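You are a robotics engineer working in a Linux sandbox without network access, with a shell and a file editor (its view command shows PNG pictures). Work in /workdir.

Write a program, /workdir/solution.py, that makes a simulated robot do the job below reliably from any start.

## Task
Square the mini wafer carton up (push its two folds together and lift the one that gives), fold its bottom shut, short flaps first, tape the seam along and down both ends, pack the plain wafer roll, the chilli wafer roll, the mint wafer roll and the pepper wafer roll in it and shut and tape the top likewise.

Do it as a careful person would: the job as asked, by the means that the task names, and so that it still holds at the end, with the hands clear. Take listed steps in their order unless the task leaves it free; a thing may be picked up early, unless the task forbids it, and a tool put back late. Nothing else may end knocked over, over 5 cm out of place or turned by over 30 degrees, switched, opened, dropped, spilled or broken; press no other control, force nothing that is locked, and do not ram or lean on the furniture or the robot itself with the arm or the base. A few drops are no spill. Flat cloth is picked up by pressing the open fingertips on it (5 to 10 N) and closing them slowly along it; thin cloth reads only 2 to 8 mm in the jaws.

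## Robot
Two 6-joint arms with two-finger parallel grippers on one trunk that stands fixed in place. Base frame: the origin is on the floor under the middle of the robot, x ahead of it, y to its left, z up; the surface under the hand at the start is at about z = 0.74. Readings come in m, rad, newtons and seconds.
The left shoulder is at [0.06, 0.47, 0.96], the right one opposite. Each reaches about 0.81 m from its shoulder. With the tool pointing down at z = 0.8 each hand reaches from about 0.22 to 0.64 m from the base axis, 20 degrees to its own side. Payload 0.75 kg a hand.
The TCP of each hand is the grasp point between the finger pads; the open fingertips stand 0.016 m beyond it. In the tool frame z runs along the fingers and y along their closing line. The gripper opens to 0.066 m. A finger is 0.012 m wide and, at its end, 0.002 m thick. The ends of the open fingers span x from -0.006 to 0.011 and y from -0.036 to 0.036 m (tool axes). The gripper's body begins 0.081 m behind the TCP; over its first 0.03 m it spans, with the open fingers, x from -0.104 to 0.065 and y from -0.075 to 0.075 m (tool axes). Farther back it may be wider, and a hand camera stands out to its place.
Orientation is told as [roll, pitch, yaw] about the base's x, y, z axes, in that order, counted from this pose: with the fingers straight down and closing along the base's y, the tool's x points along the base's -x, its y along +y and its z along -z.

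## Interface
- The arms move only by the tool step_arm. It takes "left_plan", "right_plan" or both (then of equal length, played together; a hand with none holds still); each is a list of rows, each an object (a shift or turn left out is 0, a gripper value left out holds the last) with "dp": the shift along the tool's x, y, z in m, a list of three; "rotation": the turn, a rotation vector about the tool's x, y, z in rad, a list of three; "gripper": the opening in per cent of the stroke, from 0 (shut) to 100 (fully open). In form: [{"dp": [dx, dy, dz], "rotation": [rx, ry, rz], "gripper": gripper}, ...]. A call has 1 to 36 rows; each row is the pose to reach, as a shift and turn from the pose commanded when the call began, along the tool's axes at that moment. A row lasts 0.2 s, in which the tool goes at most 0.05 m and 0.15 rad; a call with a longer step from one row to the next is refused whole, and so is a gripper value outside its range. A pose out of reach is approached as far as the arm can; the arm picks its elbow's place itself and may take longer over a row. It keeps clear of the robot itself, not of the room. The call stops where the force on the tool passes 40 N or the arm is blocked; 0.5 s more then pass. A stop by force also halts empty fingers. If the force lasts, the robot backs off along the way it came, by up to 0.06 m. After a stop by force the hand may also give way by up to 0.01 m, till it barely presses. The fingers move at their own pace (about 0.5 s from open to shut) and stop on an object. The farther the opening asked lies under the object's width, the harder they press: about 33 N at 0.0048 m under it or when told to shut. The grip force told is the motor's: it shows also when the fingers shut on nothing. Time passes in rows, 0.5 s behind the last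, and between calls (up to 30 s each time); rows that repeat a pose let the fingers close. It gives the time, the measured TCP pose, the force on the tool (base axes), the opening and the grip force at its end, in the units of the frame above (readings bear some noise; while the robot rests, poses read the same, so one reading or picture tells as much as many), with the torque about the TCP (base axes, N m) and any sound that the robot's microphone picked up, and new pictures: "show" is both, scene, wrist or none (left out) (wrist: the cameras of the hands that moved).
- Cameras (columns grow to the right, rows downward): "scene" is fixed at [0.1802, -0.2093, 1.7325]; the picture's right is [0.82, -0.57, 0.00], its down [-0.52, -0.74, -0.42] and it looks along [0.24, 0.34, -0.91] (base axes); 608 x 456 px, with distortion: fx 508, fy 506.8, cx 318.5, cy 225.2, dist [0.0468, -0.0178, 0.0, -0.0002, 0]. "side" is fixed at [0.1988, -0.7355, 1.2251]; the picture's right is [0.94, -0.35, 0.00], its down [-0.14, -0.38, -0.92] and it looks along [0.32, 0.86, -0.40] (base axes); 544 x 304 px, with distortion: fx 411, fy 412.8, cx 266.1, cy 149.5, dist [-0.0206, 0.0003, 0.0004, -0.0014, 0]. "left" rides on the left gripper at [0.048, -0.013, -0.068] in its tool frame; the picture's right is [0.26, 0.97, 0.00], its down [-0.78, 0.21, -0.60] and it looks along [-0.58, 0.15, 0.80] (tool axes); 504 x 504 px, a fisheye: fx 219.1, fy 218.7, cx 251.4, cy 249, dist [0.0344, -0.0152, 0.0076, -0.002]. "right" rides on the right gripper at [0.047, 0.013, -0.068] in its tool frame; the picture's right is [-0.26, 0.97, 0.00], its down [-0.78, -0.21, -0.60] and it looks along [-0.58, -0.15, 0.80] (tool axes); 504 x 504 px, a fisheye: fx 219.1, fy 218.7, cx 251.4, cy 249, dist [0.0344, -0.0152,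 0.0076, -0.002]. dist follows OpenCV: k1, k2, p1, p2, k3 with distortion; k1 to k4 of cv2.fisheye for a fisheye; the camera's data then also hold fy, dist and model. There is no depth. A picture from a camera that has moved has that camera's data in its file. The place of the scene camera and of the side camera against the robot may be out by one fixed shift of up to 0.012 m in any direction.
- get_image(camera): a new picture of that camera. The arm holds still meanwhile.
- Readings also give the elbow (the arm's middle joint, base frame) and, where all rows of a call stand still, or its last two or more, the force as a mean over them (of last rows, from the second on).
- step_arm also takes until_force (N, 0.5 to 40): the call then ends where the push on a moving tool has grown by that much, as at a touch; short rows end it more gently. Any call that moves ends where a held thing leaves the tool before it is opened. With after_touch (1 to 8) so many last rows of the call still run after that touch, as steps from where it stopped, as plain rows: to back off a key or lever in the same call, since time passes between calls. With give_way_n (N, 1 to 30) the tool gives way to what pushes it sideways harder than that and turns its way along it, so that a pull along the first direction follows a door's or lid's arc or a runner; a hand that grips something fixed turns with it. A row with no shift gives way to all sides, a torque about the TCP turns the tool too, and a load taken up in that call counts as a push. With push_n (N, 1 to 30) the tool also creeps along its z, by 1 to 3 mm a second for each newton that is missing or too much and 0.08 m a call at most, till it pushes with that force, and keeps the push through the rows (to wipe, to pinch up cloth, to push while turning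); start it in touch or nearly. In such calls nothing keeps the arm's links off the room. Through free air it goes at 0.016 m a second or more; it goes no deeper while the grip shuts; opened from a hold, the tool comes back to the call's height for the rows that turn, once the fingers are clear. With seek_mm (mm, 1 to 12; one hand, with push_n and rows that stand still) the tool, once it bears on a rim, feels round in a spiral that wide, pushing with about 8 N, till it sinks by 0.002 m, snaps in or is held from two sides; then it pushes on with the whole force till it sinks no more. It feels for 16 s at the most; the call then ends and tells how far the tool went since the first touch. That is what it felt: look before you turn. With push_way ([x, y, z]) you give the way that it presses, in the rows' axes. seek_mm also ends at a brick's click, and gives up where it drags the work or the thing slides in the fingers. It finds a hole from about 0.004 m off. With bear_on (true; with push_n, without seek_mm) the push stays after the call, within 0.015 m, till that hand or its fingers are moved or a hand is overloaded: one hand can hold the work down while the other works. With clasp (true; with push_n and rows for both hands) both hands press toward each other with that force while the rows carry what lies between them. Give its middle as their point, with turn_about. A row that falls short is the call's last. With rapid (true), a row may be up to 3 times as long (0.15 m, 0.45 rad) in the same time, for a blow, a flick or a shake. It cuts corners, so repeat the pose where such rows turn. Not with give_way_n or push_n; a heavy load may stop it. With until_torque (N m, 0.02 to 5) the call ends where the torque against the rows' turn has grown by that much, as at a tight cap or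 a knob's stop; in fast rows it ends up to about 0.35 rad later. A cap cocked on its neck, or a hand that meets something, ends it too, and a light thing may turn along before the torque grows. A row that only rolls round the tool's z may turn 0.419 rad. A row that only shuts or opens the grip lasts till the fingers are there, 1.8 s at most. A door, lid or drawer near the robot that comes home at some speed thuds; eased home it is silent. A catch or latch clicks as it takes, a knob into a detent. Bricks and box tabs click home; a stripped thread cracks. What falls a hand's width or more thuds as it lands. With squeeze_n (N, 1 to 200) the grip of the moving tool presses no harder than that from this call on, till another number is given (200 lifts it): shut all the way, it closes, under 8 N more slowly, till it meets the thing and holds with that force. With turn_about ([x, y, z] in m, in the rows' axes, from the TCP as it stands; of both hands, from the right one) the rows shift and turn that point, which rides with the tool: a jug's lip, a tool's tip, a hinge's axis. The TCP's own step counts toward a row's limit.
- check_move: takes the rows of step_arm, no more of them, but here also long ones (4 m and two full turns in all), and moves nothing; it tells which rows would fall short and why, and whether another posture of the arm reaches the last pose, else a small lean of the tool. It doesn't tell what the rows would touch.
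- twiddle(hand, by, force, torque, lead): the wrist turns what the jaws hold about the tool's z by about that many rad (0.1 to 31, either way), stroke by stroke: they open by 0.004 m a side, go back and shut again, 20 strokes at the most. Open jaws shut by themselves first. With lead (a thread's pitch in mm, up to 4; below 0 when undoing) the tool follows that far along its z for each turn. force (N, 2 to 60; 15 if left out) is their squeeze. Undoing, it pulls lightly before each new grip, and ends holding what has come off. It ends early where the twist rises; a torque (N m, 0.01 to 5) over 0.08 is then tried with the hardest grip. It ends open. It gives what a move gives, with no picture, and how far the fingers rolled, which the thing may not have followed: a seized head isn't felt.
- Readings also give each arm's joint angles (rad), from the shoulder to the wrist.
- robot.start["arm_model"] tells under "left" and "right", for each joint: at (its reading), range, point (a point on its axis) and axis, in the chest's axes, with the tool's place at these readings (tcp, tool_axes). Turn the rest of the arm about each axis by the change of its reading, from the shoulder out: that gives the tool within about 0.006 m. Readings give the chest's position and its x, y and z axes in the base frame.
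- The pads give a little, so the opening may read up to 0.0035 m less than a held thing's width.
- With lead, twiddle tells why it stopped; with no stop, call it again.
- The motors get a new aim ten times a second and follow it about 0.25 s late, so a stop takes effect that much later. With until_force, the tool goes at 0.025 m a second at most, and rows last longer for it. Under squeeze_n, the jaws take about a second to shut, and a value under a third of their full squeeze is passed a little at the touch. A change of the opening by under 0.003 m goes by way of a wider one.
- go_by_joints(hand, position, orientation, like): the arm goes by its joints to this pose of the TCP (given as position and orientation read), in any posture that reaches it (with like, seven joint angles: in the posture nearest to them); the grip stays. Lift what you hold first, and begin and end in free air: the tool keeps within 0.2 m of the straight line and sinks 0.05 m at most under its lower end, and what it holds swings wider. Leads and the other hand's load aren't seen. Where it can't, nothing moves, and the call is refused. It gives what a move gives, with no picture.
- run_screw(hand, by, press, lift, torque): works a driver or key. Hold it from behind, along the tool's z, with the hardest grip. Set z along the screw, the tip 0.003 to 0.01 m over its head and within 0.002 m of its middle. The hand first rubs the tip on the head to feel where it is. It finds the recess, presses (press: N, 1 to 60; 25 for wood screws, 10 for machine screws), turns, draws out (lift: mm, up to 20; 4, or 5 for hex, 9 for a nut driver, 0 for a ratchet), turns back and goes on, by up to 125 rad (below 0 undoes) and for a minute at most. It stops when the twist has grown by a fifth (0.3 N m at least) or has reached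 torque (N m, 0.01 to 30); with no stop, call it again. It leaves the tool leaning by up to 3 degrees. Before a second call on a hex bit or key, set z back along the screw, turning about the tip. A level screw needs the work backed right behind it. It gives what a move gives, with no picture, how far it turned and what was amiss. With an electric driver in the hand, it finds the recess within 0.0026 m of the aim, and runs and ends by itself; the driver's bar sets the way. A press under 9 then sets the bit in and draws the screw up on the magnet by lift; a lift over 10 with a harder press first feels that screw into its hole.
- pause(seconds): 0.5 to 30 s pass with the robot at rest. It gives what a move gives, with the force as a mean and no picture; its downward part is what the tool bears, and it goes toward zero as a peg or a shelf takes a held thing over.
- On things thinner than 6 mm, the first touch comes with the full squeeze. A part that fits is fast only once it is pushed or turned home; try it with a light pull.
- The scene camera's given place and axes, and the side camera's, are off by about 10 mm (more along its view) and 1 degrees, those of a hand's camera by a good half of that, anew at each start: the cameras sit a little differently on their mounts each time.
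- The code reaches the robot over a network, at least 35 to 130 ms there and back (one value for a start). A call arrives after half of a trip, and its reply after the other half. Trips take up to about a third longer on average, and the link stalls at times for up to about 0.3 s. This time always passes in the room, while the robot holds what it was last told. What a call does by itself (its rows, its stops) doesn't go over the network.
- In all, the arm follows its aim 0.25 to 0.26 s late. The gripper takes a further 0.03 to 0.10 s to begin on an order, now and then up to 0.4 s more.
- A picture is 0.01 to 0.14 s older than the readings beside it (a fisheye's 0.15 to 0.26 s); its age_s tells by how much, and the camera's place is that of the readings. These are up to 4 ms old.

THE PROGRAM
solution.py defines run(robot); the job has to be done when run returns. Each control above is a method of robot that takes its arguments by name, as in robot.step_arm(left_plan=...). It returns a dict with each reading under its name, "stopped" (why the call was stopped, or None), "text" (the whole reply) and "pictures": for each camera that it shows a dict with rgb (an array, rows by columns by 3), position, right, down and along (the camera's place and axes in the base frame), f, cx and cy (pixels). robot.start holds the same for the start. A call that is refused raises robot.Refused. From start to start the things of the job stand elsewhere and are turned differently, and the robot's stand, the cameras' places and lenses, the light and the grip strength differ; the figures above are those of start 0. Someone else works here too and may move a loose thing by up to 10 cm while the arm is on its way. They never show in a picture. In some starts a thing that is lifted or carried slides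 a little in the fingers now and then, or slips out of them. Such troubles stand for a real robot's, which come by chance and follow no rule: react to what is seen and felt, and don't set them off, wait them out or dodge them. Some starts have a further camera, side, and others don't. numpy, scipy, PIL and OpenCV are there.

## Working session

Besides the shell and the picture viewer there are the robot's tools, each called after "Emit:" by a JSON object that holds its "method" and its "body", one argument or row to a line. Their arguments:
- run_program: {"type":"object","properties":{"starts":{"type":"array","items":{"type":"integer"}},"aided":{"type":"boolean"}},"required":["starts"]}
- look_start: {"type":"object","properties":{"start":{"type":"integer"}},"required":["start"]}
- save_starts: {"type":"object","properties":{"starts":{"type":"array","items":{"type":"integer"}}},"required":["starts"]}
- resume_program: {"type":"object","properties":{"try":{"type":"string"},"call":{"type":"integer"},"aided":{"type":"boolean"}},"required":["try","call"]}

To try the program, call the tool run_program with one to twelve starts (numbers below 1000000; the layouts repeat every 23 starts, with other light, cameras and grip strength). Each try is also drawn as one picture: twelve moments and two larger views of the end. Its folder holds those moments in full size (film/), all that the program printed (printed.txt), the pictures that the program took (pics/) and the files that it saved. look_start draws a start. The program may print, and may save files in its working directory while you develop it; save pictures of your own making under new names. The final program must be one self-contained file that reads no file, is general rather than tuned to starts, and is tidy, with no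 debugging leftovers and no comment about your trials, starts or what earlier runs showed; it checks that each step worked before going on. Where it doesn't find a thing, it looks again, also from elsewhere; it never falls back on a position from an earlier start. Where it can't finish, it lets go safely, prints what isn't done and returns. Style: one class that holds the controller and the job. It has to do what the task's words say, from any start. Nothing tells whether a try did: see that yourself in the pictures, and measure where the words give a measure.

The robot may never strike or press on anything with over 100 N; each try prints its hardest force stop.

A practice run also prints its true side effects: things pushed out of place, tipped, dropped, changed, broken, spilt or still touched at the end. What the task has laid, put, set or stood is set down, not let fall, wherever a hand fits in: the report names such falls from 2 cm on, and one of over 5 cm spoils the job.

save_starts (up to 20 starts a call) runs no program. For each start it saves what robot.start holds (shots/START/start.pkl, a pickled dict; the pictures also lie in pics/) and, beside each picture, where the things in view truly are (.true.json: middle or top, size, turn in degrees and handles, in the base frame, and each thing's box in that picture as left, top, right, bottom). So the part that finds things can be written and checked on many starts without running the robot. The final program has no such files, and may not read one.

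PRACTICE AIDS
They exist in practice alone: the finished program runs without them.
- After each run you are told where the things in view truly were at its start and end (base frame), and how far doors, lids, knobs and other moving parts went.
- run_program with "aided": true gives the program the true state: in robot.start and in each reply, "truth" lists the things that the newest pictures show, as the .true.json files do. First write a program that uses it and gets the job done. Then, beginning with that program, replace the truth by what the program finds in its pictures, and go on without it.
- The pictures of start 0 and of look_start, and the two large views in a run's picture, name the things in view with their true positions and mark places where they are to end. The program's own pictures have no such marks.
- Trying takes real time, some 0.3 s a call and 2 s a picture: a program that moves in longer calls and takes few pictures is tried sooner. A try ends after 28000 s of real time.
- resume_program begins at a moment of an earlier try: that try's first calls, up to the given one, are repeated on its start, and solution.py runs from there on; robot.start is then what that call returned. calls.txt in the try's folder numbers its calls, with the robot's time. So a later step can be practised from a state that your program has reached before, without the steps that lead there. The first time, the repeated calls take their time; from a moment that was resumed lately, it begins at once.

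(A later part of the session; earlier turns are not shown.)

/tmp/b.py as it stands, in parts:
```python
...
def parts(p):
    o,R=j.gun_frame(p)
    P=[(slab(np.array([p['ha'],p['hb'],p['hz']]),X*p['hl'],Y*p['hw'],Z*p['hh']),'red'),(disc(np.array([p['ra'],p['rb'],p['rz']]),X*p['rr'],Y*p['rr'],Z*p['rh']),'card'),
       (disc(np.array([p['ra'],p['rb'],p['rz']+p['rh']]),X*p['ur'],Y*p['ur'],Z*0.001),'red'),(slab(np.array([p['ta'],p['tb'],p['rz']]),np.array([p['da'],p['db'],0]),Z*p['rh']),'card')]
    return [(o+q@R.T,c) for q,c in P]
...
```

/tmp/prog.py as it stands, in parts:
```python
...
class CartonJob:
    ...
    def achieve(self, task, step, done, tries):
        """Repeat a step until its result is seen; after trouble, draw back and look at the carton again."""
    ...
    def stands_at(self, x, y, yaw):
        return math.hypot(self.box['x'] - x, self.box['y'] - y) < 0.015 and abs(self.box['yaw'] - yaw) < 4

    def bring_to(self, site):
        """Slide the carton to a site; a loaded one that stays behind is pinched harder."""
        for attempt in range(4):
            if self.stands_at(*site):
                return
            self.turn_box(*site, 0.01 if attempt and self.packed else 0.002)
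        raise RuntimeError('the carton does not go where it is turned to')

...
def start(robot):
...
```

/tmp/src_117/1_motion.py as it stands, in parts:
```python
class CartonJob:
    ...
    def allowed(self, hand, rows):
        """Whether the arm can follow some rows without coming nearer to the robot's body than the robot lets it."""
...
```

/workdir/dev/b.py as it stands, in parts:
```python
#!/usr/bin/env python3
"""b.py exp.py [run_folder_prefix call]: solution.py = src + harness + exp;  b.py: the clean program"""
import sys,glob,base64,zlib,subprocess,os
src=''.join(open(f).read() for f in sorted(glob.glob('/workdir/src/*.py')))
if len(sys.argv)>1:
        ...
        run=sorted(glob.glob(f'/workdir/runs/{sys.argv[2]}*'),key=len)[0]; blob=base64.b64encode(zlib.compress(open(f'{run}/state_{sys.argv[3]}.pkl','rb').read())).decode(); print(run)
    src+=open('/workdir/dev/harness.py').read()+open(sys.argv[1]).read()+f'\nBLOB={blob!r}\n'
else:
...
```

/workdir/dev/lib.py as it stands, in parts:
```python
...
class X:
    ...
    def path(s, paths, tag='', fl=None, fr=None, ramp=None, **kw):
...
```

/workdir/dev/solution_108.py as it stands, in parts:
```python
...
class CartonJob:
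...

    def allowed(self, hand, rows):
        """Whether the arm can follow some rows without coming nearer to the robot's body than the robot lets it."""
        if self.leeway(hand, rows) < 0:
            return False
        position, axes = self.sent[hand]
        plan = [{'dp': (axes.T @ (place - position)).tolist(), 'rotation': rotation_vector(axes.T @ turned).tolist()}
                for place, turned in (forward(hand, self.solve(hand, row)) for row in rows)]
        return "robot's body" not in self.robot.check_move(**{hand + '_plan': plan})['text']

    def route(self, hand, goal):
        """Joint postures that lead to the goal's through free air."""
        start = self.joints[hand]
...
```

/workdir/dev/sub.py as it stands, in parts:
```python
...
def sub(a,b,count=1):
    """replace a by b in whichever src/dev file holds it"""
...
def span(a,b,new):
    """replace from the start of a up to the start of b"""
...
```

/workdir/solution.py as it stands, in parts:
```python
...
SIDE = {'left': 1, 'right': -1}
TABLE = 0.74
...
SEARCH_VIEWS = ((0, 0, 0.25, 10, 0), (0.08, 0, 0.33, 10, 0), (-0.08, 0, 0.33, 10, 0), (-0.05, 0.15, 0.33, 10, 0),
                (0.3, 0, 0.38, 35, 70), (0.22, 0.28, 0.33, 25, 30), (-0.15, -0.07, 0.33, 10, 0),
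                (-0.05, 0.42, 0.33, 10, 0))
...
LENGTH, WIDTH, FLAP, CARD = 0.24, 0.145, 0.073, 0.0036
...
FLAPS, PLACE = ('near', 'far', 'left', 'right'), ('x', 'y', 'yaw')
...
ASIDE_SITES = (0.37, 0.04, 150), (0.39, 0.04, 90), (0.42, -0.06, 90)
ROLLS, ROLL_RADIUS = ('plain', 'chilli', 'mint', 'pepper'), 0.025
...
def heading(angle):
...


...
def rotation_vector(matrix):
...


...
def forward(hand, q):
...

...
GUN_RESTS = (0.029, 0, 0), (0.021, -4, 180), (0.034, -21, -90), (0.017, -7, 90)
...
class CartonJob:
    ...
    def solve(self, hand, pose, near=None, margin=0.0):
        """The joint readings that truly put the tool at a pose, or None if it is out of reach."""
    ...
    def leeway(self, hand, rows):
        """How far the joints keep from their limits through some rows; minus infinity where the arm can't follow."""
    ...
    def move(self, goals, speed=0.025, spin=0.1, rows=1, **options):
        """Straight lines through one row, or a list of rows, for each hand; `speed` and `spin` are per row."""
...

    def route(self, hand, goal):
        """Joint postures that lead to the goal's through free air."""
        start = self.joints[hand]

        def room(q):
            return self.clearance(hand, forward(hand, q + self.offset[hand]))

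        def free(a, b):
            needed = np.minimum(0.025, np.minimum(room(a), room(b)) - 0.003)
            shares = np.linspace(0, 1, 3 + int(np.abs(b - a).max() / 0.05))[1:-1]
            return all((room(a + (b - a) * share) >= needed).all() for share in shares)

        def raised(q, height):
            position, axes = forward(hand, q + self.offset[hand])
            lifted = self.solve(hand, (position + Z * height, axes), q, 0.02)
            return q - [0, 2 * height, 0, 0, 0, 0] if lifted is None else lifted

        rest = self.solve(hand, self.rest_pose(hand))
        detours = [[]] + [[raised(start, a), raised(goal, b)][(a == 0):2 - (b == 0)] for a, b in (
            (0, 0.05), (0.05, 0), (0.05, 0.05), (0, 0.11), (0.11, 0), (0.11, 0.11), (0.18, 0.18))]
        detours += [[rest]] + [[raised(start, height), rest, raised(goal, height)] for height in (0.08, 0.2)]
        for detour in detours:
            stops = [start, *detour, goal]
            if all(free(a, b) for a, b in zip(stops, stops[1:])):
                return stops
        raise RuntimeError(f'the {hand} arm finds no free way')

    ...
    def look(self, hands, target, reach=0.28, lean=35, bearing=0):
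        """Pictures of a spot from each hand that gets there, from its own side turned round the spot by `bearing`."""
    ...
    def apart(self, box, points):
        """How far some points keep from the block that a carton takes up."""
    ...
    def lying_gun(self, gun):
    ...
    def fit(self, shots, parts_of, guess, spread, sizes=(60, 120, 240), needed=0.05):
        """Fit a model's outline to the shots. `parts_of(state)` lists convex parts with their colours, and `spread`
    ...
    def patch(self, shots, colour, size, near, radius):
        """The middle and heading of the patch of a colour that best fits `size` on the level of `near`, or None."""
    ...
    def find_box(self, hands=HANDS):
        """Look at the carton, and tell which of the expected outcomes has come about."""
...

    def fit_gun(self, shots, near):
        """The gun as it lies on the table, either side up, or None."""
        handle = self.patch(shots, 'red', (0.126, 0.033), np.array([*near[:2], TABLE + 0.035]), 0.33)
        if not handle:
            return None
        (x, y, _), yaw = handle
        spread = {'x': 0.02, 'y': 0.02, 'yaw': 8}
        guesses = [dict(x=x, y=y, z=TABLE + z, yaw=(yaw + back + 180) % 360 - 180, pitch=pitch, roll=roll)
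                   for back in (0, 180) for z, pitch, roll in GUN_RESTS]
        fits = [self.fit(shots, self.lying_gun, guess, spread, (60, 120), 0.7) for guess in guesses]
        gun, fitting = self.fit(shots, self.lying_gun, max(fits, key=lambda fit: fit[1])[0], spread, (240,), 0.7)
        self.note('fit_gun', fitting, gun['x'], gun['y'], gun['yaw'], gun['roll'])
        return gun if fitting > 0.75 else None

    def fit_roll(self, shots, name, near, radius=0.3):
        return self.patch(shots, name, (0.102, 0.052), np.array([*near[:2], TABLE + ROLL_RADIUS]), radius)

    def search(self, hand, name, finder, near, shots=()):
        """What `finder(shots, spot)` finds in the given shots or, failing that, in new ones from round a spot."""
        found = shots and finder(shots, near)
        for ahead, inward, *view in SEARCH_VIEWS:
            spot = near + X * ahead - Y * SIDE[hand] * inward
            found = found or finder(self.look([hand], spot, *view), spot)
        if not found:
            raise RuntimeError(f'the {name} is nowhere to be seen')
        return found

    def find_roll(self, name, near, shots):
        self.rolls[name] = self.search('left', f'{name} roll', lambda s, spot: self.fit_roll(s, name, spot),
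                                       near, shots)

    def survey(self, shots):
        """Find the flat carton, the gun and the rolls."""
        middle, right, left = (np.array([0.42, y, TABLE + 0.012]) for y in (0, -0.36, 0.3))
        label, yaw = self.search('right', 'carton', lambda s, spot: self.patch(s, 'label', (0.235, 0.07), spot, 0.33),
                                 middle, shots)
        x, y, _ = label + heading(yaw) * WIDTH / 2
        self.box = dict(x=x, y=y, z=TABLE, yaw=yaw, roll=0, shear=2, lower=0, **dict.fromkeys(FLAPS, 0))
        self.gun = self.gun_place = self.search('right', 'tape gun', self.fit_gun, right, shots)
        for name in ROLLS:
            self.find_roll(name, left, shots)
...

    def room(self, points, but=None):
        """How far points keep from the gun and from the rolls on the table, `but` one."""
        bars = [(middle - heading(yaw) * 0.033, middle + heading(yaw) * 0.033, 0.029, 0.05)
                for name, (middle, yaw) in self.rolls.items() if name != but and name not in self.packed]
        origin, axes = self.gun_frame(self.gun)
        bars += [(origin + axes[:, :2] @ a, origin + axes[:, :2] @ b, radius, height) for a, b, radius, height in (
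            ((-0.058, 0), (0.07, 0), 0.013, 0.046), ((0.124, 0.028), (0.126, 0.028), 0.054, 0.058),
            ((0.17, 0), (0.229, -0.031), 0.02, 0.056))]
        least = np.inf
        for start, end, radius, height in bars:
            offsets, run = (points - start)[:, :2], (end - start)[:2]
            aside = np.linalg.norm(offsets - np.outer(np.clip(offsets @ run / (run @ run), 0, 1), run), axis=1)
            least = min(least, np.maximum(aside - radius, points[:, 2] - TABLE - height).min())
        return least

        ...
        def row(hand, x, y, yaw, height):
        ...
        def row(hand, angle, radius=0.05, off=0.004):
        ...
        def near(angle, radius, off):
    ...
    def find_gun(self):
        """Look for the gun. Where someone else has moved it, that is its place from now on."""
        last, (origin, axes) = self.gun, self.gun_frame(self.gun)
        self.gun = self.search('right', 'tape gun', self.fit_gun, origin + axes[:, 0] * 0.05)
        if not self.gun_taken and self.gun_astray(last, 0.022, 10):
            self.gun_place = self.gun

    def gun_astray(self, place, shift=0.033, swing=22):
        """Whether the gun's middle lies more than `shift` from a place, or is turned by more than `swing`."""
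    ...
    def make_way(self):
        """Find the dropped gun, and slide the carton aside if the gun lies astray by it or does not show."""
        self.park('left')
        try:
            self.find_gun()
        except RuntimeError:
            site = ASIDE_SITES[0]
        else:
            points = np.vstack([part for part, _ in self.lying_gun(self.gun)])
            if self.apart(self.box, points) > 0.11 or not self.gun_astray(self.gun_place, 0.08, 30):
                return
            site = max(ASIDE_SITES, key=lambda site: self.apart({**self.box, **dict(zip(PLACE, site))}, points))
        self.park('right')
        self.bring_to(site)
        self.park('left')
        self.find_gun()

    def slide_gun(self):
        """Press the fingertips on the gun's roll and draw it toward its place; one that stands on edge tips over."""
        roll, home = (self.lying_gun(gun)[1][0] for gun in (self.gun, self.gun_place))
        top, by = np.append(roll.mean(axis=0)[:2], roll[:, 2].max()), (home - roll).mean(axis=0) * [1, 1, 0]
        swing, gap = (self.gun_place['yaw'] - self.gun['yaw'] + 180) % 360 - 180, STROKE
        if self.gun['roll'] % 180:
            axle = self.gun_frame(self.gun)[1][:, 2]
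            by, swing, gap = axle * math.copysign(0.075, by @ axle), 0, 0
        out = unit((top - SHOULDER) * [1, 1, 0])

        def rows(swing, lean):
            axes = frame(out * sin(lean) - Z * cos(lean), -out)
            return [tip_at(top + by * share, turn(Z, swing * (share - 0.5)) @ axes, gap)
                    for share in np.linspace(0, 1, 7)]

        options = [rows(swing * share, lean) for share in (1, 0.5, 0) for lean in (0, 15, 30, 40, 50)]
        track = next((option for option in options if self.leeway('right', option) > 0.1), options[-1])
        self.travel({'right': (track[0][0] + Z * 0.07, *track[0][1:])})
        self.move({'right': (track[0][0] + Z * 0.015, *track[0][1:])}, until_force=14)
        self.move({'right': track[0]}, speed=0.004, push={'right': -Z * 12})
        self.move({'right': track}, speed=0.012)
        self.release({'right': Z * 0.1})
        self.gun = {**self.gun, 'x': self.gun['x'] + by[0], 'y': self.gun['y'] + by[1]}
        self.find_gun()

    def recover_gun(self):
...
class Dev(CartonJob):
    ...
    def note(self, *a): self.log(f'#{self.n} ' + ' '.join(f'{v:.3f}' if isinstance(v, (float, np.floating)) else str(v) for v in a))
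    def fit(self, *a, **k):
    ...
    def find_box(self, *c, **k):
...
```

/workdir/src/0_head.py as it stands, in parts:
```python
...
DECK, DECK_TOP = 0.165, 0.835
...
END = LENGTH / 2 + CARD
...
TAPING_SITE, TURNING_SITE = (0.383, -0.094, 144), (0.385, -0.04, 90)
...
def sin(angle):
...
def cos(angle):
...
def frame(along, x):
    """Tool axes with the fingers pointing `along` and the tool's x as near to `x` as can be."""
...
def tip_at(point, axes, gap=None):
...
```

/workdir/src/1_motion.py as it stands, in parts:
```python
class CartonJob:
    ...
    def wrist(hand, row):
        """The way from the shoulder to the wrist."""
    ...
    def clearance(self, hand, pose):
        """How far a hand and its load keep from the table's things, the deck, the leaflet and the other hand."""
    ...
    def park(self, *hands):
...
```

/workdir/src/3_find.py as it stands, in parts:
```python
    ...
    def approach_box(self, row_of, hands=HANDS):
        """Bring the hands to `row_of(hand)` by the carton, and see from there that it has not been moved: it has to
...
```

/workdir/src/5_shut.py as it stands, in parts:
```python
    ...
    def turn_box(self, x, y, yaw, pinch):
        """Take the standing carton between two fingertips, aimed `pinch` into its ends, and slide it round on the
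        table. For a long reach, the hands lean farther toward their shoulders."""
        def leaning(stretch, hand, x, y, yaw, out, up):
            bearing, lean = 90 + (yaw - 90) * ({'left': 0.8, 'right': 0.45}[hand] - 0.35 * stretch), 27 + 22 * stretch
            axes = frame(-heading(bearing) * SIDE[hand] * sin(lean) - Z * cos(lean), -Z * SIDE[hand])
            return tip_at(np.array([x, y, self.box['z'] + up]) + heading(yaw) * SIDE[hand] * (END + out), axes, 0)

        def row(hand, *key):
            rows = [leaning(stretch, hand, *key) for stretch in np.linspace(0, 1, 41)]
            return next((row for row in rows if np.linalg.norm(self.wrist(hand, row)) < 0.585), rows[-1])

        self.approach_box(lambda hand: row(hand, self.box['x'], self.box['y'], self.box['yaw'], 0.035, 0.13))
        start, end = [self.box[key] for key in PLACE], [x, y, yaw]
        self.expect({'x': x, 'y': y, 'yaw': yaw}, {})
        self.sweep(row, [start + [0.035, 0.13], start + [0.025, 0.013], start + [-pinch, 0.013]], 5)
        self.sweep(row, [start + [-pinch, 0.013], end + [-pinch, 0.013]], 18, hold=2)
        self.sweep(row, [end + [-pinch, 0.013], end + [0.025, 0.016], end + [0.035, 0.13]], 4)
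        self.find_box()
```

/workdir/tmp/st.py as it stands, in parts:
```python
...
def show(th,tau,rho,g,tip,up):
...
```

```bash
cd /workdir; cat src/4_square.py; cat dev/harness.py
```

```text
    # ------------------------------------------------------------------ squaring the carton up

    def fold_row(self, hand, box, out=0.0, up=0.0):
        """Leaning fingertips `out` from a fold and `up` over the table; they straddle a fold that has already risen."""
        outward, risen = heading(box['yaw']) * SIDE[hand], hand == 'right' and box['shear'] > FLAT
        spot = np.array([box['x'], box['y'], TABLE + 0.0015 + up]) \
            + outward * ((LENGTH + WIDTH * cos(box['shear'])) / 2 + 0.003 + out)
        axes = frame(-outward * sin(23) - Z * cos(23), heading(box['yaw'] + 90))
        return tip_at(spot + (Z * (WIDTH * sin(box['shear']) - 0.004) - outward * 0.008) * risen, axes,
                      0.0185 if risen else 0.003)

    def fold_room(self, box):
        """How far hands at the flat carton's folds keep from the other things."""
        return self.room(np.vstack([hand_outline(self.fold_row(hand, box, 0.012)) for hand in HANDS]))

    def slide_room(self, start, end):
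        """How far the flat carton keeps from the other things as it slides from one place to another."""
        rim = np.array([(u, v) for u in np.linspace(-0.193, 0.193, 21) for v in np.linspace(-0.115, 0.115, 13)
                        if abs(u) > 0.19 or abs(v) > 0.11])
        points = []
        for share in np.linspace(0.2, 1, 5):
            x, y, yaw = (start[key] + (end[key] - start[key]) * share for key in PLACE)
            points.append((x, y, TABLE) + rim @ [heading(yaw), heading(yaw + 90)])
        return self.room(np.vstack(points))

    def squaring_site(self):
        """The best place for squaring the flat carton up."""
        def merit(site):
            return (min(self.fold_room(site), 0.015) + min(self.slide_room(self.box, site), 0.012)
                    - 0.04 * abs(site['x'] - 0.365) - 0.01 * abs(site['y'] + 0.04) - 0.0001 * abs(site['yaw'] - 90))

        return max(({**self.box, 'x': x, 'y': y, 'yaw': yaw} for x in np.arange(0.335, 0.4, 0.015)
                    for y in np.arange(-0.1, 0.03, 0.008) for yaw in (85, 90, 95)), key=merit)

    def placed_well(self):
        return (abs(self.box['x'] - 0.365) < 0.045 and abs(self.box['yaw'] - 90) < 10
                and self.fold_room(self.box) > min(0.004, self.fold_room(self.squaring_site()) - 0.005))

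    def slide_flat(self):
        """Slide the flat carton, under a fingertip of each hand, to where there is room at both folds."""
        def row(hand, x, y, yaw, height):
            outward = heading(yaw) * SIDE[hand]
            axes = frame(-outward * sin(10) - Z * cos(10), heading(yaw + 90))
            return tip_at(np.array([x, y, TABLE + 0.009 + height]) + outward * 0.13, axes, 0)

        self.approach_box(lambda hand: row(hand, self.box['x'], self.box['y'], self.box['yaw'], 0.1))
        site = self.squaring_site()
        start, end = ([box[key] for key in PLACE] for box in (self.box, site))
        self.expect(site, {})
        self.sweep(row, [start + [0.1], start + [0.015], start + [0]], 4)
        self.press(dict.fromkeys(HANDS, -Z * 7))
        self.sweep(row, [start + [0], end + [0]], 16, hold=2)
        self.release(dict.fromkeys(HANDS, Z * 0.08))
        self.find_box()

    def square_up(self):
        """Push the folds together, lift the one that gives, and bend the walls well past square."""
        self.approach_box(lambda hand: self.fold_row(hand, self.box, 0.008, 0.1))
        box, along, flat = self.box, heading(self.box['yaw']), self.box['shear'] < FLAT
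        corner = np.array([box['x'], box['y'], TABLE + CARD]) \
            + along * ((LENGTH + WIDTH * cos(box['shear'])) / 2 + 0.008)
        axes = self.aim['right'][1]

        def fold(angle):
            return corner - along * (LENGTH + WIDTH * cos(angle)) + Z * WIDTH * sin(angle)

        def arc(*angles):
            gaps = [0.003 + 0.0155 * round(2 * ramp(angle, 40, 70)) / 2 if flat else 0.0185 for angle in angles]
            return [tip_at(fold(angle) + axes[:, 1] * (-gap / 2 if flat else 0.005), axes, gap)
                    for angle, gap in zip(angles, gaps)]

        def spread():
            return np.linalg.norm(self.tip('left') - self.tip('right'))

        self.expect(*({'shear': angle, **dict(zip('xy', (corner + fold(angle)) / 2))} for angle in (83, 45)), {})
        self.move({hand: self.fold_row(hand, box, 0.008, 0.02) for hand in HANDS})
        feelers = HANDS if flat else ['left']
        self.move({hand: self.fold_row(hand, box, 0.008, 0.001) for hand in feelers}, speed=0.005,
                  push=dict.fromkeys(feelers, -Z * 6))
        up = self.tip('right')[2] - TABLE + (0.004, 0.0055, 0.0025)[self.squarings % 3] if flat else 0.004
        self.note('touch', self.tip('right')[2] * 1000, self.reply['right_wrist_force'][2])
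        self.squarings += 1
        self.move({'right': self.fold_row('right', box, 0.008, up)}, speed=0.004, push={'right': 0 * Z}, rise=1)
        self.move({'right': self.fold_row('right', box, -0.01, up)}, speed=0.004)
        self.press({'left': -along * 4 - Z * 2, 'right': along * (14 if flat else 2)})
        if flat:
            self.check('pressed')
            before = spread()
            self.note('pressed', up, self.gap('right'), self.reply['right_finger_force'], *(self.tip('right') * 1000))
            if self.reply['right_finger_force'] < 2:
                self.shift({'right': Z * 0.028 + along * 0.003}, speed=0.004)
                self.move({'right': arc(21, 30)}, speed=0.008, push={'right': unit(corner - fold(30)) * 12}, hold=2)
            self.note('spread', before - spread())
            self.check('lifted')
            if spread() > before - 0.005:
                self.move({'right': self.fold_row('right', box, -0.005, up)}, speed=0.008, push={'right': along * 6})
                raise RuntimeError('the fold does not give')
        self.move({'right': arc(*np.arange(72, 35 if flat else box['shear'], -10.4)[::-1])}, speed=0.012, rise=4,
                  push={'right': unit(corner - fold(60)) * 10})
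        self.check('72')
        self.press({'right': along * 8 - Z * 22})
        self.release({'left': along * 0.05 + Z * 0.11})
        self.move({'right': arc(84, 96)}, speed=0.012, push={'right': along * 3 - Z * 22})
        self.move({'right': arc(106, 112)}, speed=0.012, push={'right': along * 2 - Z * 12})
        for angle in (117, 122, 128, 134):
            self.move({'right': arc(angle)}, speed=0.006, hold=2)
            if self.tip('right')[2] < fold(126)[2]:
                break
        self.call('pause', seconds=6)
        self.check('122')
        self.move({'right': arc(115, 105, 95, 82)}, speed=0.015, push={'right': 0 * Z}, rise=1)
        self.release({'right': Z * 0.06 - along * 0.06})
        self.find_box()

    def clasp_row(self, hand, x, y, z, yaw, roll, slope, out=0.001):
        """A shut fingertip on an end wall: `roll` turns the hand about its fingers, which point down by `slope`."""
        along = heading(yaw)
        inward = -along * SIDE[hand]
        axes = turn(np.cross(Z, inward), slope) @ turn(along, roll) @ frame(inward, Z)
        return tip_at(np.array([x, y, z]) - inward * (END + out), axes, 0)

    def clasp(self, up):
        """Take the carton between a fingertip of each hand, `up` over its middle. Gives the key of that clasp."""
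        def key(higher):
            return *(self.box_frame(self.box)[0] + Z * (up + higher)), self.box['yaw'], -90, 25

        self.approach_box(lambda hand: self.clasp_row(hand, *key(0.07), 0.07))
        self.sweep(self.clasp_row, [(*key(0.07), 0.07), (*key(0.005), 0.025), (*key(0), 0.001)], 5)
        self.press({hand: -heading(self.box['yaw']) * SIDE[hand] * 10 for hand in HANDS})
        return key(0)

    def carry(self, keys, rows, **options):
        """Move the clasped carton, having felt that it is between the fingertips."""
        if np.linalg.norm(self.tip('left') - self.tip('right')) < 2 * END - 0.01:
            raise RuntimeError('the carton is not between the fingertips')
        self.sweep(self.clasp_row, keys, rows, push={'left': -Y * 10, 'right': Y * 10}, **options)

    def unclasp(self):
        self.release({hand: Y * SIDE[hand] * 0.025 + Z * 0.005 for hand in HANDS}, speed=0.01)
        self.shift({hand: Y * SIDE[hand] * 0.04 + Z * 0.09 for hand in HANDS})

    def stand_up(self):
        """Stand the squared carton with its bottom flaps up."""
        (x, y), z, start = CLOSING_SITE, TABLE + LONG_HINGE + FLAP, self.clasp(0.015)
        lifted, turned = (x, y, TABLE + 0.17, 90, -90, 12), (x + 0.015, y, TABLE + 0.16, 90, 0, 12)
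        self.expect({'x': x, 'y': y, 'z': z, 'yaw': 90, 'roll': 90}, {})
        self.carry([start, (*start[:2], TABLE + 0.13, start[3], -90, 18), lifted], 5)
        self.carry([lifted, turned], 15)
        self.check('turned')
        self.carry([turned, (x + 0.015, y, z - 0.002, 90, 0, 20)], 8, hold=2)
        self.unclasp()
        self.find_box()

    def turn_over(self):
        """Stand the carton on its taped bottom."""
        self.centre_box()
        (x, y), z, start = PACKING_SITE, TABLE + LONG_HINGE + CARD / 2, self.clasp(-0.02)
        lifted, turned = ((*start[:2], TABLE + 0.16, 90, roll, 12) for roll in (-90, 90))
        self.expect({'x': x, 'y': y, 'yaw': 90})
        self.carry([start, lifted], 7)
        self.carry([lifted, turned], 30)
        self.check('turned')
        self.carry([turned, (x, y, z + 0.035, 90, 90, 30), (x, y, z + 0.016, 90, 90, 40)], 7, hold=2)
        self.check('down')
        self.unclasp()
        self.find_box()

    def turned_over(self):
        """Tell from the tape's ends on which face the carton stands; its outline is the same either way."""
        if self.box['lower'] == 0:
            ends = self.find_tape(self.tape_ends(self.top()[2] - 0.025), self.tape_ends(TABLE + 0.025))
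            if ends is None:
                raise RuntimeError('the carton stands on neither face')
            if ends == 1:
                self.box.update(z=TABLE + LONG_HINGE + CARD / 2, lower=90, **dict.fromkeys(FLAPS, 0))
                self.long_flaps_set = False
                self.find_box()
        return self.box['lower'] == 90



# ---- development harness (not part of the final program)
import pickle, base64, sys, zlib, time, traceback
np.set_printoptions(precision=4, suppress=True, linewidth=170)
fmt = lambda v, k=0: ','.join(f'{a:.{k}f}' for a in np.ravel(v))
class Dev(CartonJob):
    n = 0; verbose = False; T = {}
    def state(self): return {k: v for k, v in self.__dict__.items() if k not in ('robot', 'reply', 'verbose', 'checking')}
    def mark(self, name=''):
        self.lastreply = {k: v for k, v in self.reply.items() if k not in ('pictures', 'truth')}
        pickle.dump(self.state(), open(f'state_{self.n}.pkl', 'wb'))
        if name: self.log(f'== {name} #{self.n} t={self.reply["time"]:.0f}')
    def call(self, control, **a):
        CartonJob.call(self, control, **a); self.n += 1
        self.moved = [h for h in HANDS if h + '_plan' in a]
    def play(self, tracks, **o):
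        s0 = len(self.sounds); f = sys._getframe(1)
        while f.f_code.co_name in ('move', 'shift', 'sweep', 'grip', 'play', 'press', 'release', 'roll_tape'): f = f.f_back
        who = f.f_code.co_name
        try: CartonJob.play(self, tracks, **o)
        finally:
            L = self.reply; t = f'#{self.n} {who}'
            for h in tracks:
                p, R = self.pose(h); t += f" |{h[0]} {fmt((p+R[:,2]*TIP)*1000)} e={fmt((p-self.aim[h][0])*1000)} F={fmt(L.get(h+'_mean force', L[h+'_wrist_force']))} g={self.gap(h)*1000:.0f}/{L[h+'_finger_force']:.0f}"
            t += ' ' + self.sounds[s0:][:120] + (' STOP ' + L['stopped'][:70] if L['stopped'] else '')
            open('moves.txt', 'a').write(t + '\n'); self.mark()
            if L['stopped'] or (self.verbose and who != 'travel'): print(t)
    def seen(self, r):
        L = r.get('truth', []); L = L['things'] if isinstance(L, dict) else L
        return {t['name'].replace('mini wafer carton', 'C'): t for t in L}
    def snap(self, hand):
        robot = self.robot; me = self
        class Tap:
            def get_image(s, camera):
                r = robot.get_image(camera=camera); me.T = {**me.T, **me.seen(r)}; me.fresh = me.seen(r); return r
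        self.robot = Tap()
        try: shot = CartonJob.snap(self, hand)
        finally: self.robot = robot
        self.n += 1; shot['n'] = self.n; shot['T'] = self.fresh
        pickle.dump({**shot, 'rgb': cv2.imencode('.png', shot['rgb'])[1]}, open(f'shot_{self.n}.pkl', 'wb')); self.mark()
        return shot
    def describe(self, T):
        a = lambda n: f"{T[n]['now']:.0f}" if n in T else '?'
        o = 'wall ' + next((a(k) for k in ('C left wall', 'C right wall', 'C back wall') if k in T), '?')
        for e in ('bottom', 'top'): o += f" {e[:3]} " + '/'.join(a(f'C {w} {e} flap') for w in ('front', 'back', 'left', 'right'))
        for p, q in (('C', 'C back wall'), ('C left wall', 'C right wall')):
            if p in T and q in T: o += f" c={fmt((np.array(T[p]['centre'])+T[q]['centre'])*500)}"; break
        if 'C' in T: o += f" yaw {T['C']['yaw']:.0f} tilt {T['C']['tilt']}"
        return o
    def truth(self, tag='', cams=('scene', 'side')):
        T = {}
        for c in cams:
            if c in self.cams: T.update(self.seen(self.robot.get_image(camera=c))); self.n += 1
        self.mark(); print(f'#{self.n} {tag}', self.describe(T), self.roller(T)); return T
    def roller(self, T):
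        if not getattr(self, 'held', None) or 'red tape gun' not in T: return ''
        t = T['red tape gun']; p, R = self.pose('right'); o, G = self.gun_frame(self.held); u = heading(self.box['yaw']); B = np.array([u, np.cross(Z, u), Z])
        H = np.array(t['handles'][0]); d = np.array(t['centre']) - H; c = R @ G[:, 2]; d0 = unit(d); n = unit(np.cross(c, d0)); a = d0 * cos(10.3) - n * sin(10.3); b = d0 * sin(10.3) + n * cos(10.3)
        return f"roller {fmt(B @ (H + 0.23 * a - 0.03 * b - self.top()) * 1000)} est {fmt(B @ (p + R @ (o + G @ ROLLER) - self.top()) * 1000)} g={self.gap('right')*1000:.1f}/{self.reply['right_finger_force']:.0f}" 
    checking = True
    def check(self, tag):
        if self.checking: self.truth(tag)
    def log(self, t):
        open('notes.txt', 'a').write(t + '\n')
        if self.checking: print(t)
    def note(self, *a): self.log(f'#{self.n} ' + ' '.join(f'{v:.3f}' if isinstance(v, (float, np.floating)) else str(v) for v in a))
    def fit(self, *a, **k):
        r = CartonJob.fit(self, *a, **k); self.fits = getattr(self, 'fits', [])[-30:] + [r[1]]; return r
    def find_box(self, *c, **k):
        self.T = {}; self.fits = []
        try: CartonJob.find_box(self, *c, **k)
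        finally:
            b = self.box; self.mark(); self.log(f"#{self.n} box {fmt([b['x']*1000,b['y']*1000])} yaw {b['yaw']:.0f} roll {b['roll']} sh {b['shear']:.0f} fl {fmt([b[f] for f in FLAPS])} fit {fmt(self.fits[:4],2)} || {self.describe(self.T)}")
def start(robot):
    if not BLOB:
        j = Dev(robot); j.cams = list(robot.start['pictures']); return j
    j = Dev.__new__(Dev); j.robot = robot; j.__dict__.update(pickle.loads(zlib.decompress(base64.b64decode(BLOB))))
    j.outcomes = getattr(j, 'outcomes', []); j.gun_taken = getattr(j, 'gun_taken', False); j.taped = j.taped or set()
    j.strip_laid = getattr(j, 'strip_laid', False); j.put_down = getattr(j, 'put_down', {})
    j.squarings = getattr(j, 'squarings', 0); j.strips = getattr(j, 'strips', 0); j.misses = getattr(j, 'misses', []) or []; j.long_flaps_set = getattr(j, 'long_flaps_set', min(j.box['near'], j.box['far']) > 40 if j.box else False)
    j.reply = {**getattr(j, 'lastreply', {}), **robot.start}
    return j
def go_on(j, first, count=99):
    """run the stages from the one whose name holds `first`"""
    stages = j.stages(); k = next(k for k, s in enumerate(stages) if first in s[0]); j.stages = lambda: stages[k:k + count]
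    Dev.state = lambda self: {k: v for k, v in self.__dict__.items() if k not in ('robot', 'reply', 'verbose', 'checking', 'stages')}
    j.work()
```

```bash
cd /workdir; cp -r src /tmp/src_119; cat > /tmp/e.py <<'EOF'
import sys; sys.path.insert(0,'/workdir/dev')
from sub import *
sub('''    def route(self, hand, goal):
''','''    def allowed(self, hand, rows):
        """Whether the arm can follow some rows without coming nearer to the robot's body than the robot lets it."""
        if self.leeway(hand, rows) < 0:
            return False
        position, axes = self.sent[hand]
        plan = [{'dp': (axes.T @ (place - position)).tolist(), 'rotation': rotation_vector(axes.T @ turned).tolist()}
                for place, turned in (forward(hand, self.solve(hand, row)) for row in rows)]
        return "robot's body" not in self.robot.check_move(**{hand + '_plan': plan})['text']

    def route(self, hand, goal):
''')
span('    def fit_gun(self, shots, near):','    def room(self, points, but=None):','''    def fit_gun(self, shots, near):
        """The gun as it lies on the table, on whichever side, and how well it fits the shots."""
        handle = self.patch(shots, 'red', (0.126, 0.033), np.array([*near[:2], TABLE + 0.035]), 0.33)
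        if not handle:
            return None, 0
        (x, y, _), yaw = handle
        spread = {'x': 0.02, 'y': 0.02, 'yaw': 8}
        guesses = [dict(x=x, y=y, z=TABLE + z, yaw=(yaw + back + 180) % 360 - 180, pitch=pitch, roll=roll)
                   for back in (0, 180) for z, pitch, roll in GUN_RESTS]
        fits = [self.fit(shots, self.lying_gun, guess, spread, (60, 120), 0.7) for guess in guesses]
        return self.fit(shots, self.lying_gun, max(fits, key=lambda fit: fit[1])[0], spread, (240,), 0.7)

    def fit_roll(self, shots, name, near, radius=0.3):
        return self.patch(shots, name, (0.102, 0.052), np.array([*near[:2], TABLE + ROLL_RADIUS]), radius)

    def views(self, hand, near, shots):
        """The given shots and then, as they are asked for, new ones from round a spot; each with the spot in view."""
        if shots:
            yield shots, near
        for ahead, inward, *view in SEARCH_VIEWS:
            spot = near + X * ahead - Y * SIDE[hand] * inward
            yield self.look([hand], spot, *view), spot

    def search(self, hand, name, finder, near, shots):
        """What `finder(shots, spot)` finds in the first view that shows it."""
        for view in self.views(hand, near, shots):
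            if found := finder(*view):
                return found
        raise RuntimeError(f'the {name} is nowhere to be seen')

    def search_gun(self, near, shots=()):
        """The gun as the first clear view shows it or, failing that, the best of the views."""
        best, most = None, 0.65
        for view in self.views('right', near, shots):
            gun, fitting = self.fit_gun(*view)
            self.note('fit_gun', fitting, *(gun[key] for key in (*PLACE, 'roll') if gun))
            if fitting > most:
                best, most = gun, fitting
            if most > 0.82:
                break
        if not best:
            raise RuntimeError('the tape gun is nowhere to be seen')
        return best

    def find_roll(self, name, near, shots):
        self.rolls[name] = self.search('left', f'{name} roll', lambda s, spot: self.fit_roll(s, name, spot),
                                       near, shots)

    def survey(self, shots):
        """Find the flat carton, the gun and the rolls."""
        middle, right, left = (np.array([0.42, y, TABLE + 0.012]) for y in (0, -0.36, 0.3))
        label, yaw = self.search('right', 'carton', lambda s, spot: self.patch(s, 'label', (0.235, 0.07), spot, 0.33),
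                                 middle, shots)
        x, y, _ = label + heading(yaw) * WIDTH / 2
        self.box = dict(x=x, y=y, z=TABLE, yaw=yaw, roll=0, shear=2, lower=0, **dict.fromkeys(FLAPS, 0))
        self.gun = self.gun_place = self.search_gun(right, shots)
        for name in ROLLS:
            self.find_roll(name, left, shots)
        self.find_box()

''')
sub("self.search('right', 'tape gun', self.fit_gun, origin + axes[:, 0] * 0.05)","self.search_gun(origin + axes[:, 0] * 0.05)")
sub('''            return min(room, 0.02) + 0.1 * min(self.leeway('right', up), self.leeway('right', down), 0.1) \\
                - 0.0001 * abs(option[1])
''','''            leeway = min(self.leeway('right', [(up[0][0] + Z * 0.12, up[0][1]), *up]), self.leeway('right', down))
            return min(room, 0.02) + 0.1 * min(leeway, 0.1) - 0.0001 * abs(option[1])
''')
sub('''slide the carton aside if the gun lies astray by it or does not show."""''','''slide the carton aside if the gun's roll lies close by it or does not show."""''')
sub('''            points = np.vstack([part for part, _ in self.lying_gun(self.gun)])
            if self.apart(self.box, points) > 0.11 or not self.gun_astray(self.gun_place, 0.08, 30):
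                return
            site = max(ASIDE_SITES, key=lambda site: self.apart({**self.box, **dict(zip(PLACE, site))}, points))
''','''            parts = [part for part, _ in self.lying_gun(self.gun)]
            if self.apart(self.box, parts[1]) > 0.03:
                return
            points = np.vstack(parts)
            site = max(ASIDE_SITES, key=lambda site: self.apart({**self.box, **dict(zip(PLACE, site))}, points))
''')
sub('''        self.move({'right': (track[0][0] + Z * 0.015, *track[0][1:])}, until_force=14)
        self.move({'right': track[0]}, speed=0.004, push={'right': -Z * 12})
''','''        try:
            self.move({'right': (track[0][0] + Z * 0.015, *track[0][1:])}, until_force=14)
        except RuntimeError:
            higher = Z * (self.aim['right'][0] - track[0][0])
            track = [(row[0] + higher * share, *row[1:]) for row, share in zip(track, np.linspace(1, 0, 7))]
        self.move({'right': track[0]}, speed=0.004, push={'right': -Z * 12})
''')
EOF
python /tmp/e.py; cat dev/sub.py; python dev/b.py; cat > dev/lint.py <<'EOF'
import ast,re,sys
s=open('/workdir/solution.py').read(); t=ast.parse(s)
cls=[n for n in t.body if isinstance(n,ast.ClassDef)][0]
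meths={n.name for n in cls.body if isinstance(n,ast.FunctionDef)}
stored={n.attr for n in ast.walk(t) if isinstance(n,ast.Attribute) and isinstance(n.value,ast.Name) and n.value.id=='self' and isinstance(n.ctx,ast.Store)}
loaded={n.attr for n in ast.walk(t) if isinstance(n,ast.Attribute) and isinstance(n.value,ast.Name) and n.value.id=='self' and isinstance(n.ctx,ast.Load)}
print('undefined attrs',loaded-meths-stored); print('unused',(meths|stored)-loaded)
import builtins
names_st={n.id for n in ast.walk(t) if isinstance(n,ast.Name) and isinstance(n.ctx,ast.Store)}|{n.name for n in ast.walk(t) if isinstance(n,(ast.FunctionDef,ast.ClassDef))}|{a.arg for n in ast.walk(t) if isinstance(n,ast.arguments) for a in n.args+n.kwonlyargs+[x for x in (n.vararg,n.kwarg) if x]}|{(a.asname or a.name) for n in ast.walk(t) if isinstance(n,(ast.Import,ast.ImportFrom)) for a in n.names}|{n.name for n in ast.walk(t) if isinstance(n,ast.ExceptHandler)}
names_ld={n.id for n in ast.walk(t) if isinstance(n,ast.Name) and isinstance(n.ctx,ast.Load)}
print('undefined names',names_ld-names_st-set(dir(builtins))); print('never read',names_st-names_ld-meths)
for f in ast.walk(t):
    if isinstance(f,ast.FunctionDef):
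        st={n.id for n in ast.walk(f) if isinstance(n,ast.Name) and isinstance(n.ctx,ast.Store)}|{a.arg for a in f.args.args}; ld={n.id for n in ast.walk(f) if isinstance(n,ast.Name) and isinstance(n.ctx,ast.Load)}
        if st-ld-{'_'}: print('  unused in',f.name,st-ld-{'_'})
import symtable
def walk(tb):
    for sy in tb.get_symbols():
        if tb.get_type()!='module' and sy.is_global() and sy.get_name() not in top and not hasattr(builtins,sy.get_name()): print('  global?',tb.get_name(),sy.get_name())
    for c in tb.get_children(): walk(c)
tb=symtable.symtable(s,'s','exec'); top={x.get_name() for x in tb.get_symbols() if x.is_assigned() or x.is_imported() or x.is_namespace()}; walk(tb)
print('long',[i+1 for i,l in enumerate(s.split('\n')) if len(l)>120], len(s.split('\n')),'lines')
EOF
python dev/lint.py
```

```text
import glob
def sub(a,b,count=1):
    """replace a by b in whichever src/dev file holds it"""
    fs=[f for f in sorted(glob.glob('/workdir/src/*.py'))+['/workdir/dev/harness.py','/workdir/dev/off.py'] if a in open(f).read()]
    if len(fs)!=1 or (count and open(fs[0]).read().count(a)!=count): print('!!! NO UNIQUE MATCH',fs,a[:90]); return
    s=open(fs[0]).read(); open(fs[0],'w').write(s.replace(a,b))
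def span(a,b,new):
    """replace from the start of a up to the start of b"""
    fs=[f for f in sorted(glob.glob('/workdir/src/*.py')) if a in open(f).read()]
    if len(fs)!=1: print('!!! NO UNIQUE MATCH',fs,a[:90]); return
    s=open(fs[0]).read(); i=s.index(a); k=s.index(b,i+1) if b else len(s); open(fs[0],'w').write(s[:i]+new+s[k:])
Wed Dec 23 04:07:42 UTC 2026
undefined attrs set()
unused {'work', 'return_roll', '__init__'}
undefined names set()
never read {None, '_'}
  unused in fold_row {'self'}
  unused in clasp_row {'self'}
  unused in berth_row {'hand'}
  unused in row {'hand'}
  global? top self
long [] 1813 lines
```

```bash
cd /workdir; cat > dev/e.py <<'EOF'
def run(robot):
    j=start(robot); j.checking=False
    j.park('left','right')
    for z in (TABLE+0.0428, TABLE+0.114):
      for x in (0.29,0.31,0.33,0.35,0.37):
        out=f'z {z:.3f} x {x:.2f}: '
        for share in (0.8,0.4,0.0):
          for lean in (27,15):
            def row(o,up,yaw=144,y=-0.094,hand='left'):
                bearing=90+(yaw-90)*share
                axes = frame(-heading(bearing) * sin(lean) - Z * cos(lean), -Z)
                return tip_at(np.array([x, y, z + up]) + heading(yaw) * (END + o), axes, 0)
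            rows=[row(0.035,0.13),row(0.025,0.013),row(-0.002,0.013)]
            lw=j.leeway('left',rows); ok=j.allowed('left',rows)
            room=min(j.clearance('left',r)[1] for r in rows)
            out+=f' [{share} {lean}: {"ok" if ok else "NO"} lw {lw:.2f} deck {room*1000:.0f} w {np.linalg.norm(j.wrist("left",rows[2])):.3f}]'
        print(out)
EOF
python dev/b.py dev/e.py 115_start164 363
```

```text
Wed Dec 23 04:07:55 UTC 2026
/workdir/runs/115_start164
```

Emit:
{"method": "resume_program", "body": {
  "try": "115_start164",
  "call": 363,
  "aided": true
}}

```text
start 164: the program ran to its end; ended at 771 s after 61 calls; force stops 0; side effects: none; picture: runs/120_start164/film.png
truly, at the start (base frame, m): mini wafer carton middle [0.481, 0.055, 0.742], turned -95.0 degrees; plain wafer roll middle [0.289, 0.295, 0.765], turned -76.0 degrees; mini wafer carton inside top [0.447, 0.059, 0.816], turned -95.0 degrees; chilli wafer roll middle [0.374, 0.261, 0.765], turned -87.0 degrees; mint wafer roll middle [0.463, 0.295, 0.765], turned -96.0 degrees; pepper wafer roll middle [0.549, 0.288, 0.765], turned -95.0 degrees; mini wafer carton back bottom flap middle [0.391, -0.082, 0.751], turned to 0.0 degrees (shut 90.0, open 0.0); mini wafer carton front bottom flap middle [0.404, 0.062, 0.742], turned to 0.0 degrees (shut 90.0, open 0.0); mini wafer carton right bottom flap middle [0.391, -0.13, 0.744], turned to -0.0 degrees (shut 90.0, open 0.0); mini wafer carton left bottom flap middle [0.412, 0.109, 0.748], turned to 0.0 degrees (shut 90.0, open 0.0); mini wafer carton back wall middle [0.468, -0.089, 0.751], turned to 178.0 degrees (shut 90.0, open 0.0); mini wafer carton right wall middle [0.464, -0.136, 0.744], turned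 to 2.0 degrees (shut 90.0, open 0.0); mini wafer carton left wall middle [0.485, 0.103, 0.748], turned to 2.0 degrees (shut 90.0, open 0.0); mini wafer carton back top flap middle [0.545, -0.096, 0.751], turned to 0.0 degrees (shut 90.0, open 0.0); mini wafer carton front top flap middle [0.558, 0.049, 0.742], turned to 0.0 degrees (shut 90.0, open 0.0); mini wafer carton right top flap middle [0.537, -0.143, 0.744], turned to -0.0 degrees (shut 90.0, open 0.0)
truly, at the end (base frame, m): mini wafer carton middle [0.427, -0.034, 0.782], turned -39.0 degrees; chilli wafer roll middle [0.456, -0.144, 0.772], turned -131.0 degrees; mint wafer roll middle [0.411, -0.114, 0.769], turned -127.0 degrees; pepper wafer roll middle [0.363, -0.071, 0.769], turned -127.0 degrees; red tape gun middle [0.445, -0.388, 0.769], turned -2.0 degrees; mini wafer carton back top flap middle [0.355, -0.129, 0.846], turned to 52.3 degrees (shut 90.0, open 0.0); mini wafer carton back wall middle [0.337, -0.151, 0.782], turned to 91.1 degrees (shut 90.0, open 0.0); mini wafer carton right top flap middle [0.448, -0.146, 0.821], turned to 87.8 degrees (shut 90.0, open 0.0); mini wafer carton right wall middle [0.477, -0.169, 0.782], turned to 88.9 degrees (shut 90.0, open 0.0); mini wafer carton front top flap middle [0.409, -0.056, 0.846], turned to 52.2 degrees (shut 90.0, open 0.0); mini wafer carton back bottom flap middle [0.36, -0.123, 0.742], turned to 90.0 degrees (shut 90.0, open 0.0); mini wafer carton right bottom flap middle [0.448, -0.146, 0.745], turned to 89.7 degrees (shut 90.0, open 0.0); mini wafer carton left top flap middle [0.316, -0.039, 0.821], turned to 87.8 degrees (shut 90.0, open 0.0)
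truly, parts that move: mini wafer carton back bottom flap turns from 90 (shut) to 0 (open) degrees: 0 at the start, 0 to 90 on the way, 90 at the end; mini wafer carton front bottom flap turns from 90 (shut) to 0 (open) degrees: 0 at the start, 0 to 0 on the way, 0 at the end; mini wafer carton right bottom flap turns from 90 (shut) to 0 (open) degrees: -0 at the start, -0 to 89.7 on the way, 89.7 at the end; mini wafer carton left bottom flap turns from 90 (shut) to 0 (open) degrees: 0 at the start, 0 to 0 on the way, 0 at the end; mini wafer carton back wall turns from 90 (shut) to 0 (open) degrees: 178 at the start, 91.1 to 178 on the way, 91.1 at the end; mini wafer carton right wall turns from 90 (shut) to 0 (open) degrees: 2 at the start, 2 to 88.9 on the way, 88.9 at the end; mini wafer carton left wall turns from 90 (shut) to 0 (open) degrees: 2 at the start, 2 to 88.9 on the way, 88.9 at the end; mini wafer carton back top flap turns from 90 (shut) to 0 (open) degrees: 0 at the start, 0 to 52.3 on the way, 52.3 at the end
z 0.783 x 0.29:  [0.8 27: NO lw 0.49 deck -21 w 0.427] [0.8 15: NO lw 0.64 deck -21 w 0.463] [0.4 27: NO lw 0.32 deck -28 w 0.414] [0.4 15: NO lw 0.64 deck -28 w 0.457] [0.0 27: NO lw 0.34 deck -30 w 0.417] [0.0 15: NO lw 0.65 deck -30 w 0.458]
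z 0.783 x 0.31:  [0.8 27: NO lw 0.48 deck -1 w 0.430] [0.8 15: NO lw 0.63 deck -1 w 0.468] [0.4 27: NO lw 0.32 deck -8 w 0.419] [0.4 15: NO lw 0.65 deck -8 w 0.462] [0.0 27: NO lw 0.36 deck -10 w 0.424] [0.0 15: NO lw 0.64 deck -10 w 0.464]
z 0.783 x 0.33:  [0.8 27: NO lw 0.47 deck 1 w 0.435] [0.8 15: NO lw 0.61 deck 7 w 0.473] [0.4 27: NO lw 0.32 deck 1 w 0.425] [0.4 15: NO lw 0.63 deck 7 w 0.468] [0.0 27: NO lw 0.39 deck 1 w 0.431] [0.0 15: NO lw 0.62 deck 7 w 0.471]
z 0.783 x 0.35:  [0.8 27: NO lw 0.46 deck 4 w 0.440] [0.8 15: NO lw 0.60 deck 13 w 0.479] [0.4 27: NO lw 0.33 deck 7 w 0.431] [0.4 15: NO lw 0.61 deck 11 w 0.475] [0.0 27: NO lw 0.42 deck 17 w 0.440] [0.0 15: ok lw 0.60 deck 17 w 0.479]
z 0.783 x 0.37:  [0.8 27: ok lw 0.45 deck 4 w 0.446] [0.8 15: ok lw 0.58 deck 23 w 0.486] [0.4 27: ok lw 0.34 deck 27 w 0.439] [0.4 15: ok lw 0.59 deck 31 w 0.482] [0.0 27: ok lw 0.45 deck 35 w 0.449] [0.0 15: ok lw 0.57 deck 37 w 0.487]
z 0.854 x 0.29:  [0.8 27: ok lw 0.66 deck 32 w 0.437] [0.8 15: ok lw 0.76 deck 32 w 0.476] [0.4 27: ok lw 0.51 deck 32 w 0.424] [0.4 15: ok lw 0.78 deck 32 w 0.469] [0.0 27: ok lw 0.53 deck 32 w 0.428] [0.0 15: ok lw 0.78 deck 32 w 0.470]
z 0.854 x 0.31:  [0.8 27: ok lw 0.65 deck 32 w 0.441] [0.8 15: ok lw 0.75 deck 32 w 0.480] [0.4 27: ok lw 0.51 deck 32 w 0.429] [0.4 15: ok lw 0.76 deck 32 w 0.474] [0.0 27: ok lw 0.55 deck 32 w 0.434] [0.0 15: ok lw 0.76 deck 32 w 0.476]
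z 0.854 x 0.33:  [0.8 27: ok lw 0.64 deck 32 w 0.445] [0.8 15: ok lw 0.73 deck 32 w 0.485] [0.4 27: ok lw 0.52 deck 32 w 0.435] [0.4 15: ok lw 0.75 deck 32 w 0.480] [0.0 27: ok lw 0.57 deck 32 w 0.442] [0.0 15: ok lw 0.73 deck 32 w 0.483]
z 0.854 x 0.35:  [0.8 27: ok lw 0.63 deck 39 w 0.450] [0.8 15: ok lw 0.71 deck 39 w 0.491] [0.4 27: ok lw 0.52 deck 32 w 0.442] [0.4 15: ok lw 0.72 deck 32 w 0.487] [0.0 27: ok lw 0.60 deck 32 w 0.450] [0.0 15: ok lw 0.71 deck 32 w 0.491]
z 0.854 x 0.37:  [0.8 27: ok lw 0.62 deck 59 w 0.456] [0.8 15: ok lw 0.69 deck 59 w 0.498] [0.4 27: ok lw 0.54 deck 52 w 0.449] [0.4 15: ok lw 0.70 deck 52 w 0.494] [0.0 27: ok lw 0.63 deck 50 w 0.459] [0.0 15: ok lw 0.68 deck 50 w 0.499]
```

```bash
cd /workdir; cat > /tmp/e.py <<'EOF'
import sys; sys.path.insert(0,'/workdir/dev')
from sub import *
sub('''        table. For a long reach, the hands lean farther toward their shoulders."""
''','''        table. For a long reach, the hands lean farther toward their shoulders; where an end lies by the deck, the
        fingertips keep to the carton's far side."""
''')
sub('''            return tip_at(np.array([x, y, self.box['z'] + up]) + heading(yaw) * SIDE[hand] * (END + out), axes, 0)
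''','''            middle = np.array([x, y, self.box['z'] + up]) + heading(yaw - 90) * aside
            return tip_at(middle + heading(yaw) * SIDE[hand] * (END + out), axes, 0)
''')
sub('''        self.approach_box(lambda hand: row(hand, self.box['x'], self.box['y'], self.box['yaw'], 0.035, 0.13))
        start, end = [self.box[key] for key in PLACE], [x, y, yaw]
''','''        nearest = min(x - abs(cos(yaw)) * END, self.box['x'] - abs(cos(self.box['yaw'])) * END)
        aside = np.clip(2 * (DECK + 0.105 - nearest), 0, 0.06)
        self.approach_box(lambda hand: row(hand, self.box['x'], self.box['y'], self.box['yaw'], 0.035, 0.13))
        start, end = [self.box[key] for key in PLACE], [x, y, yaw]
''')
EOF
python /tmp/e.py; cat > dev/e.py <<'EOF'
def run(robot):
    j=start(robot); j.checking=False
    j.bring_to(TAPING_SITE)
    for x in (0.355,0.34,0.325):
        j.achieve('in',lambda: j.turn_box(x,-0.094,144,0.01),lambda: j.stands_at(x,-0.094,144),2); print(j.n,'in',x,[round(j.box[k],3) for k in PLACE])
        j.achieve('out',lambda: j.bring_to(TAPING_SITE),lambda: j.stands_at(*TAPING_SITE),2); print(j.n,'out',[round(j.box[k],3) for k in PLACE])
EOF
python dev/b.py dev/e.py 115_start164 363
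```

```text
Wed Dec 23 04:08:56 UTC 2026
/workdir/runs/115_start164
```

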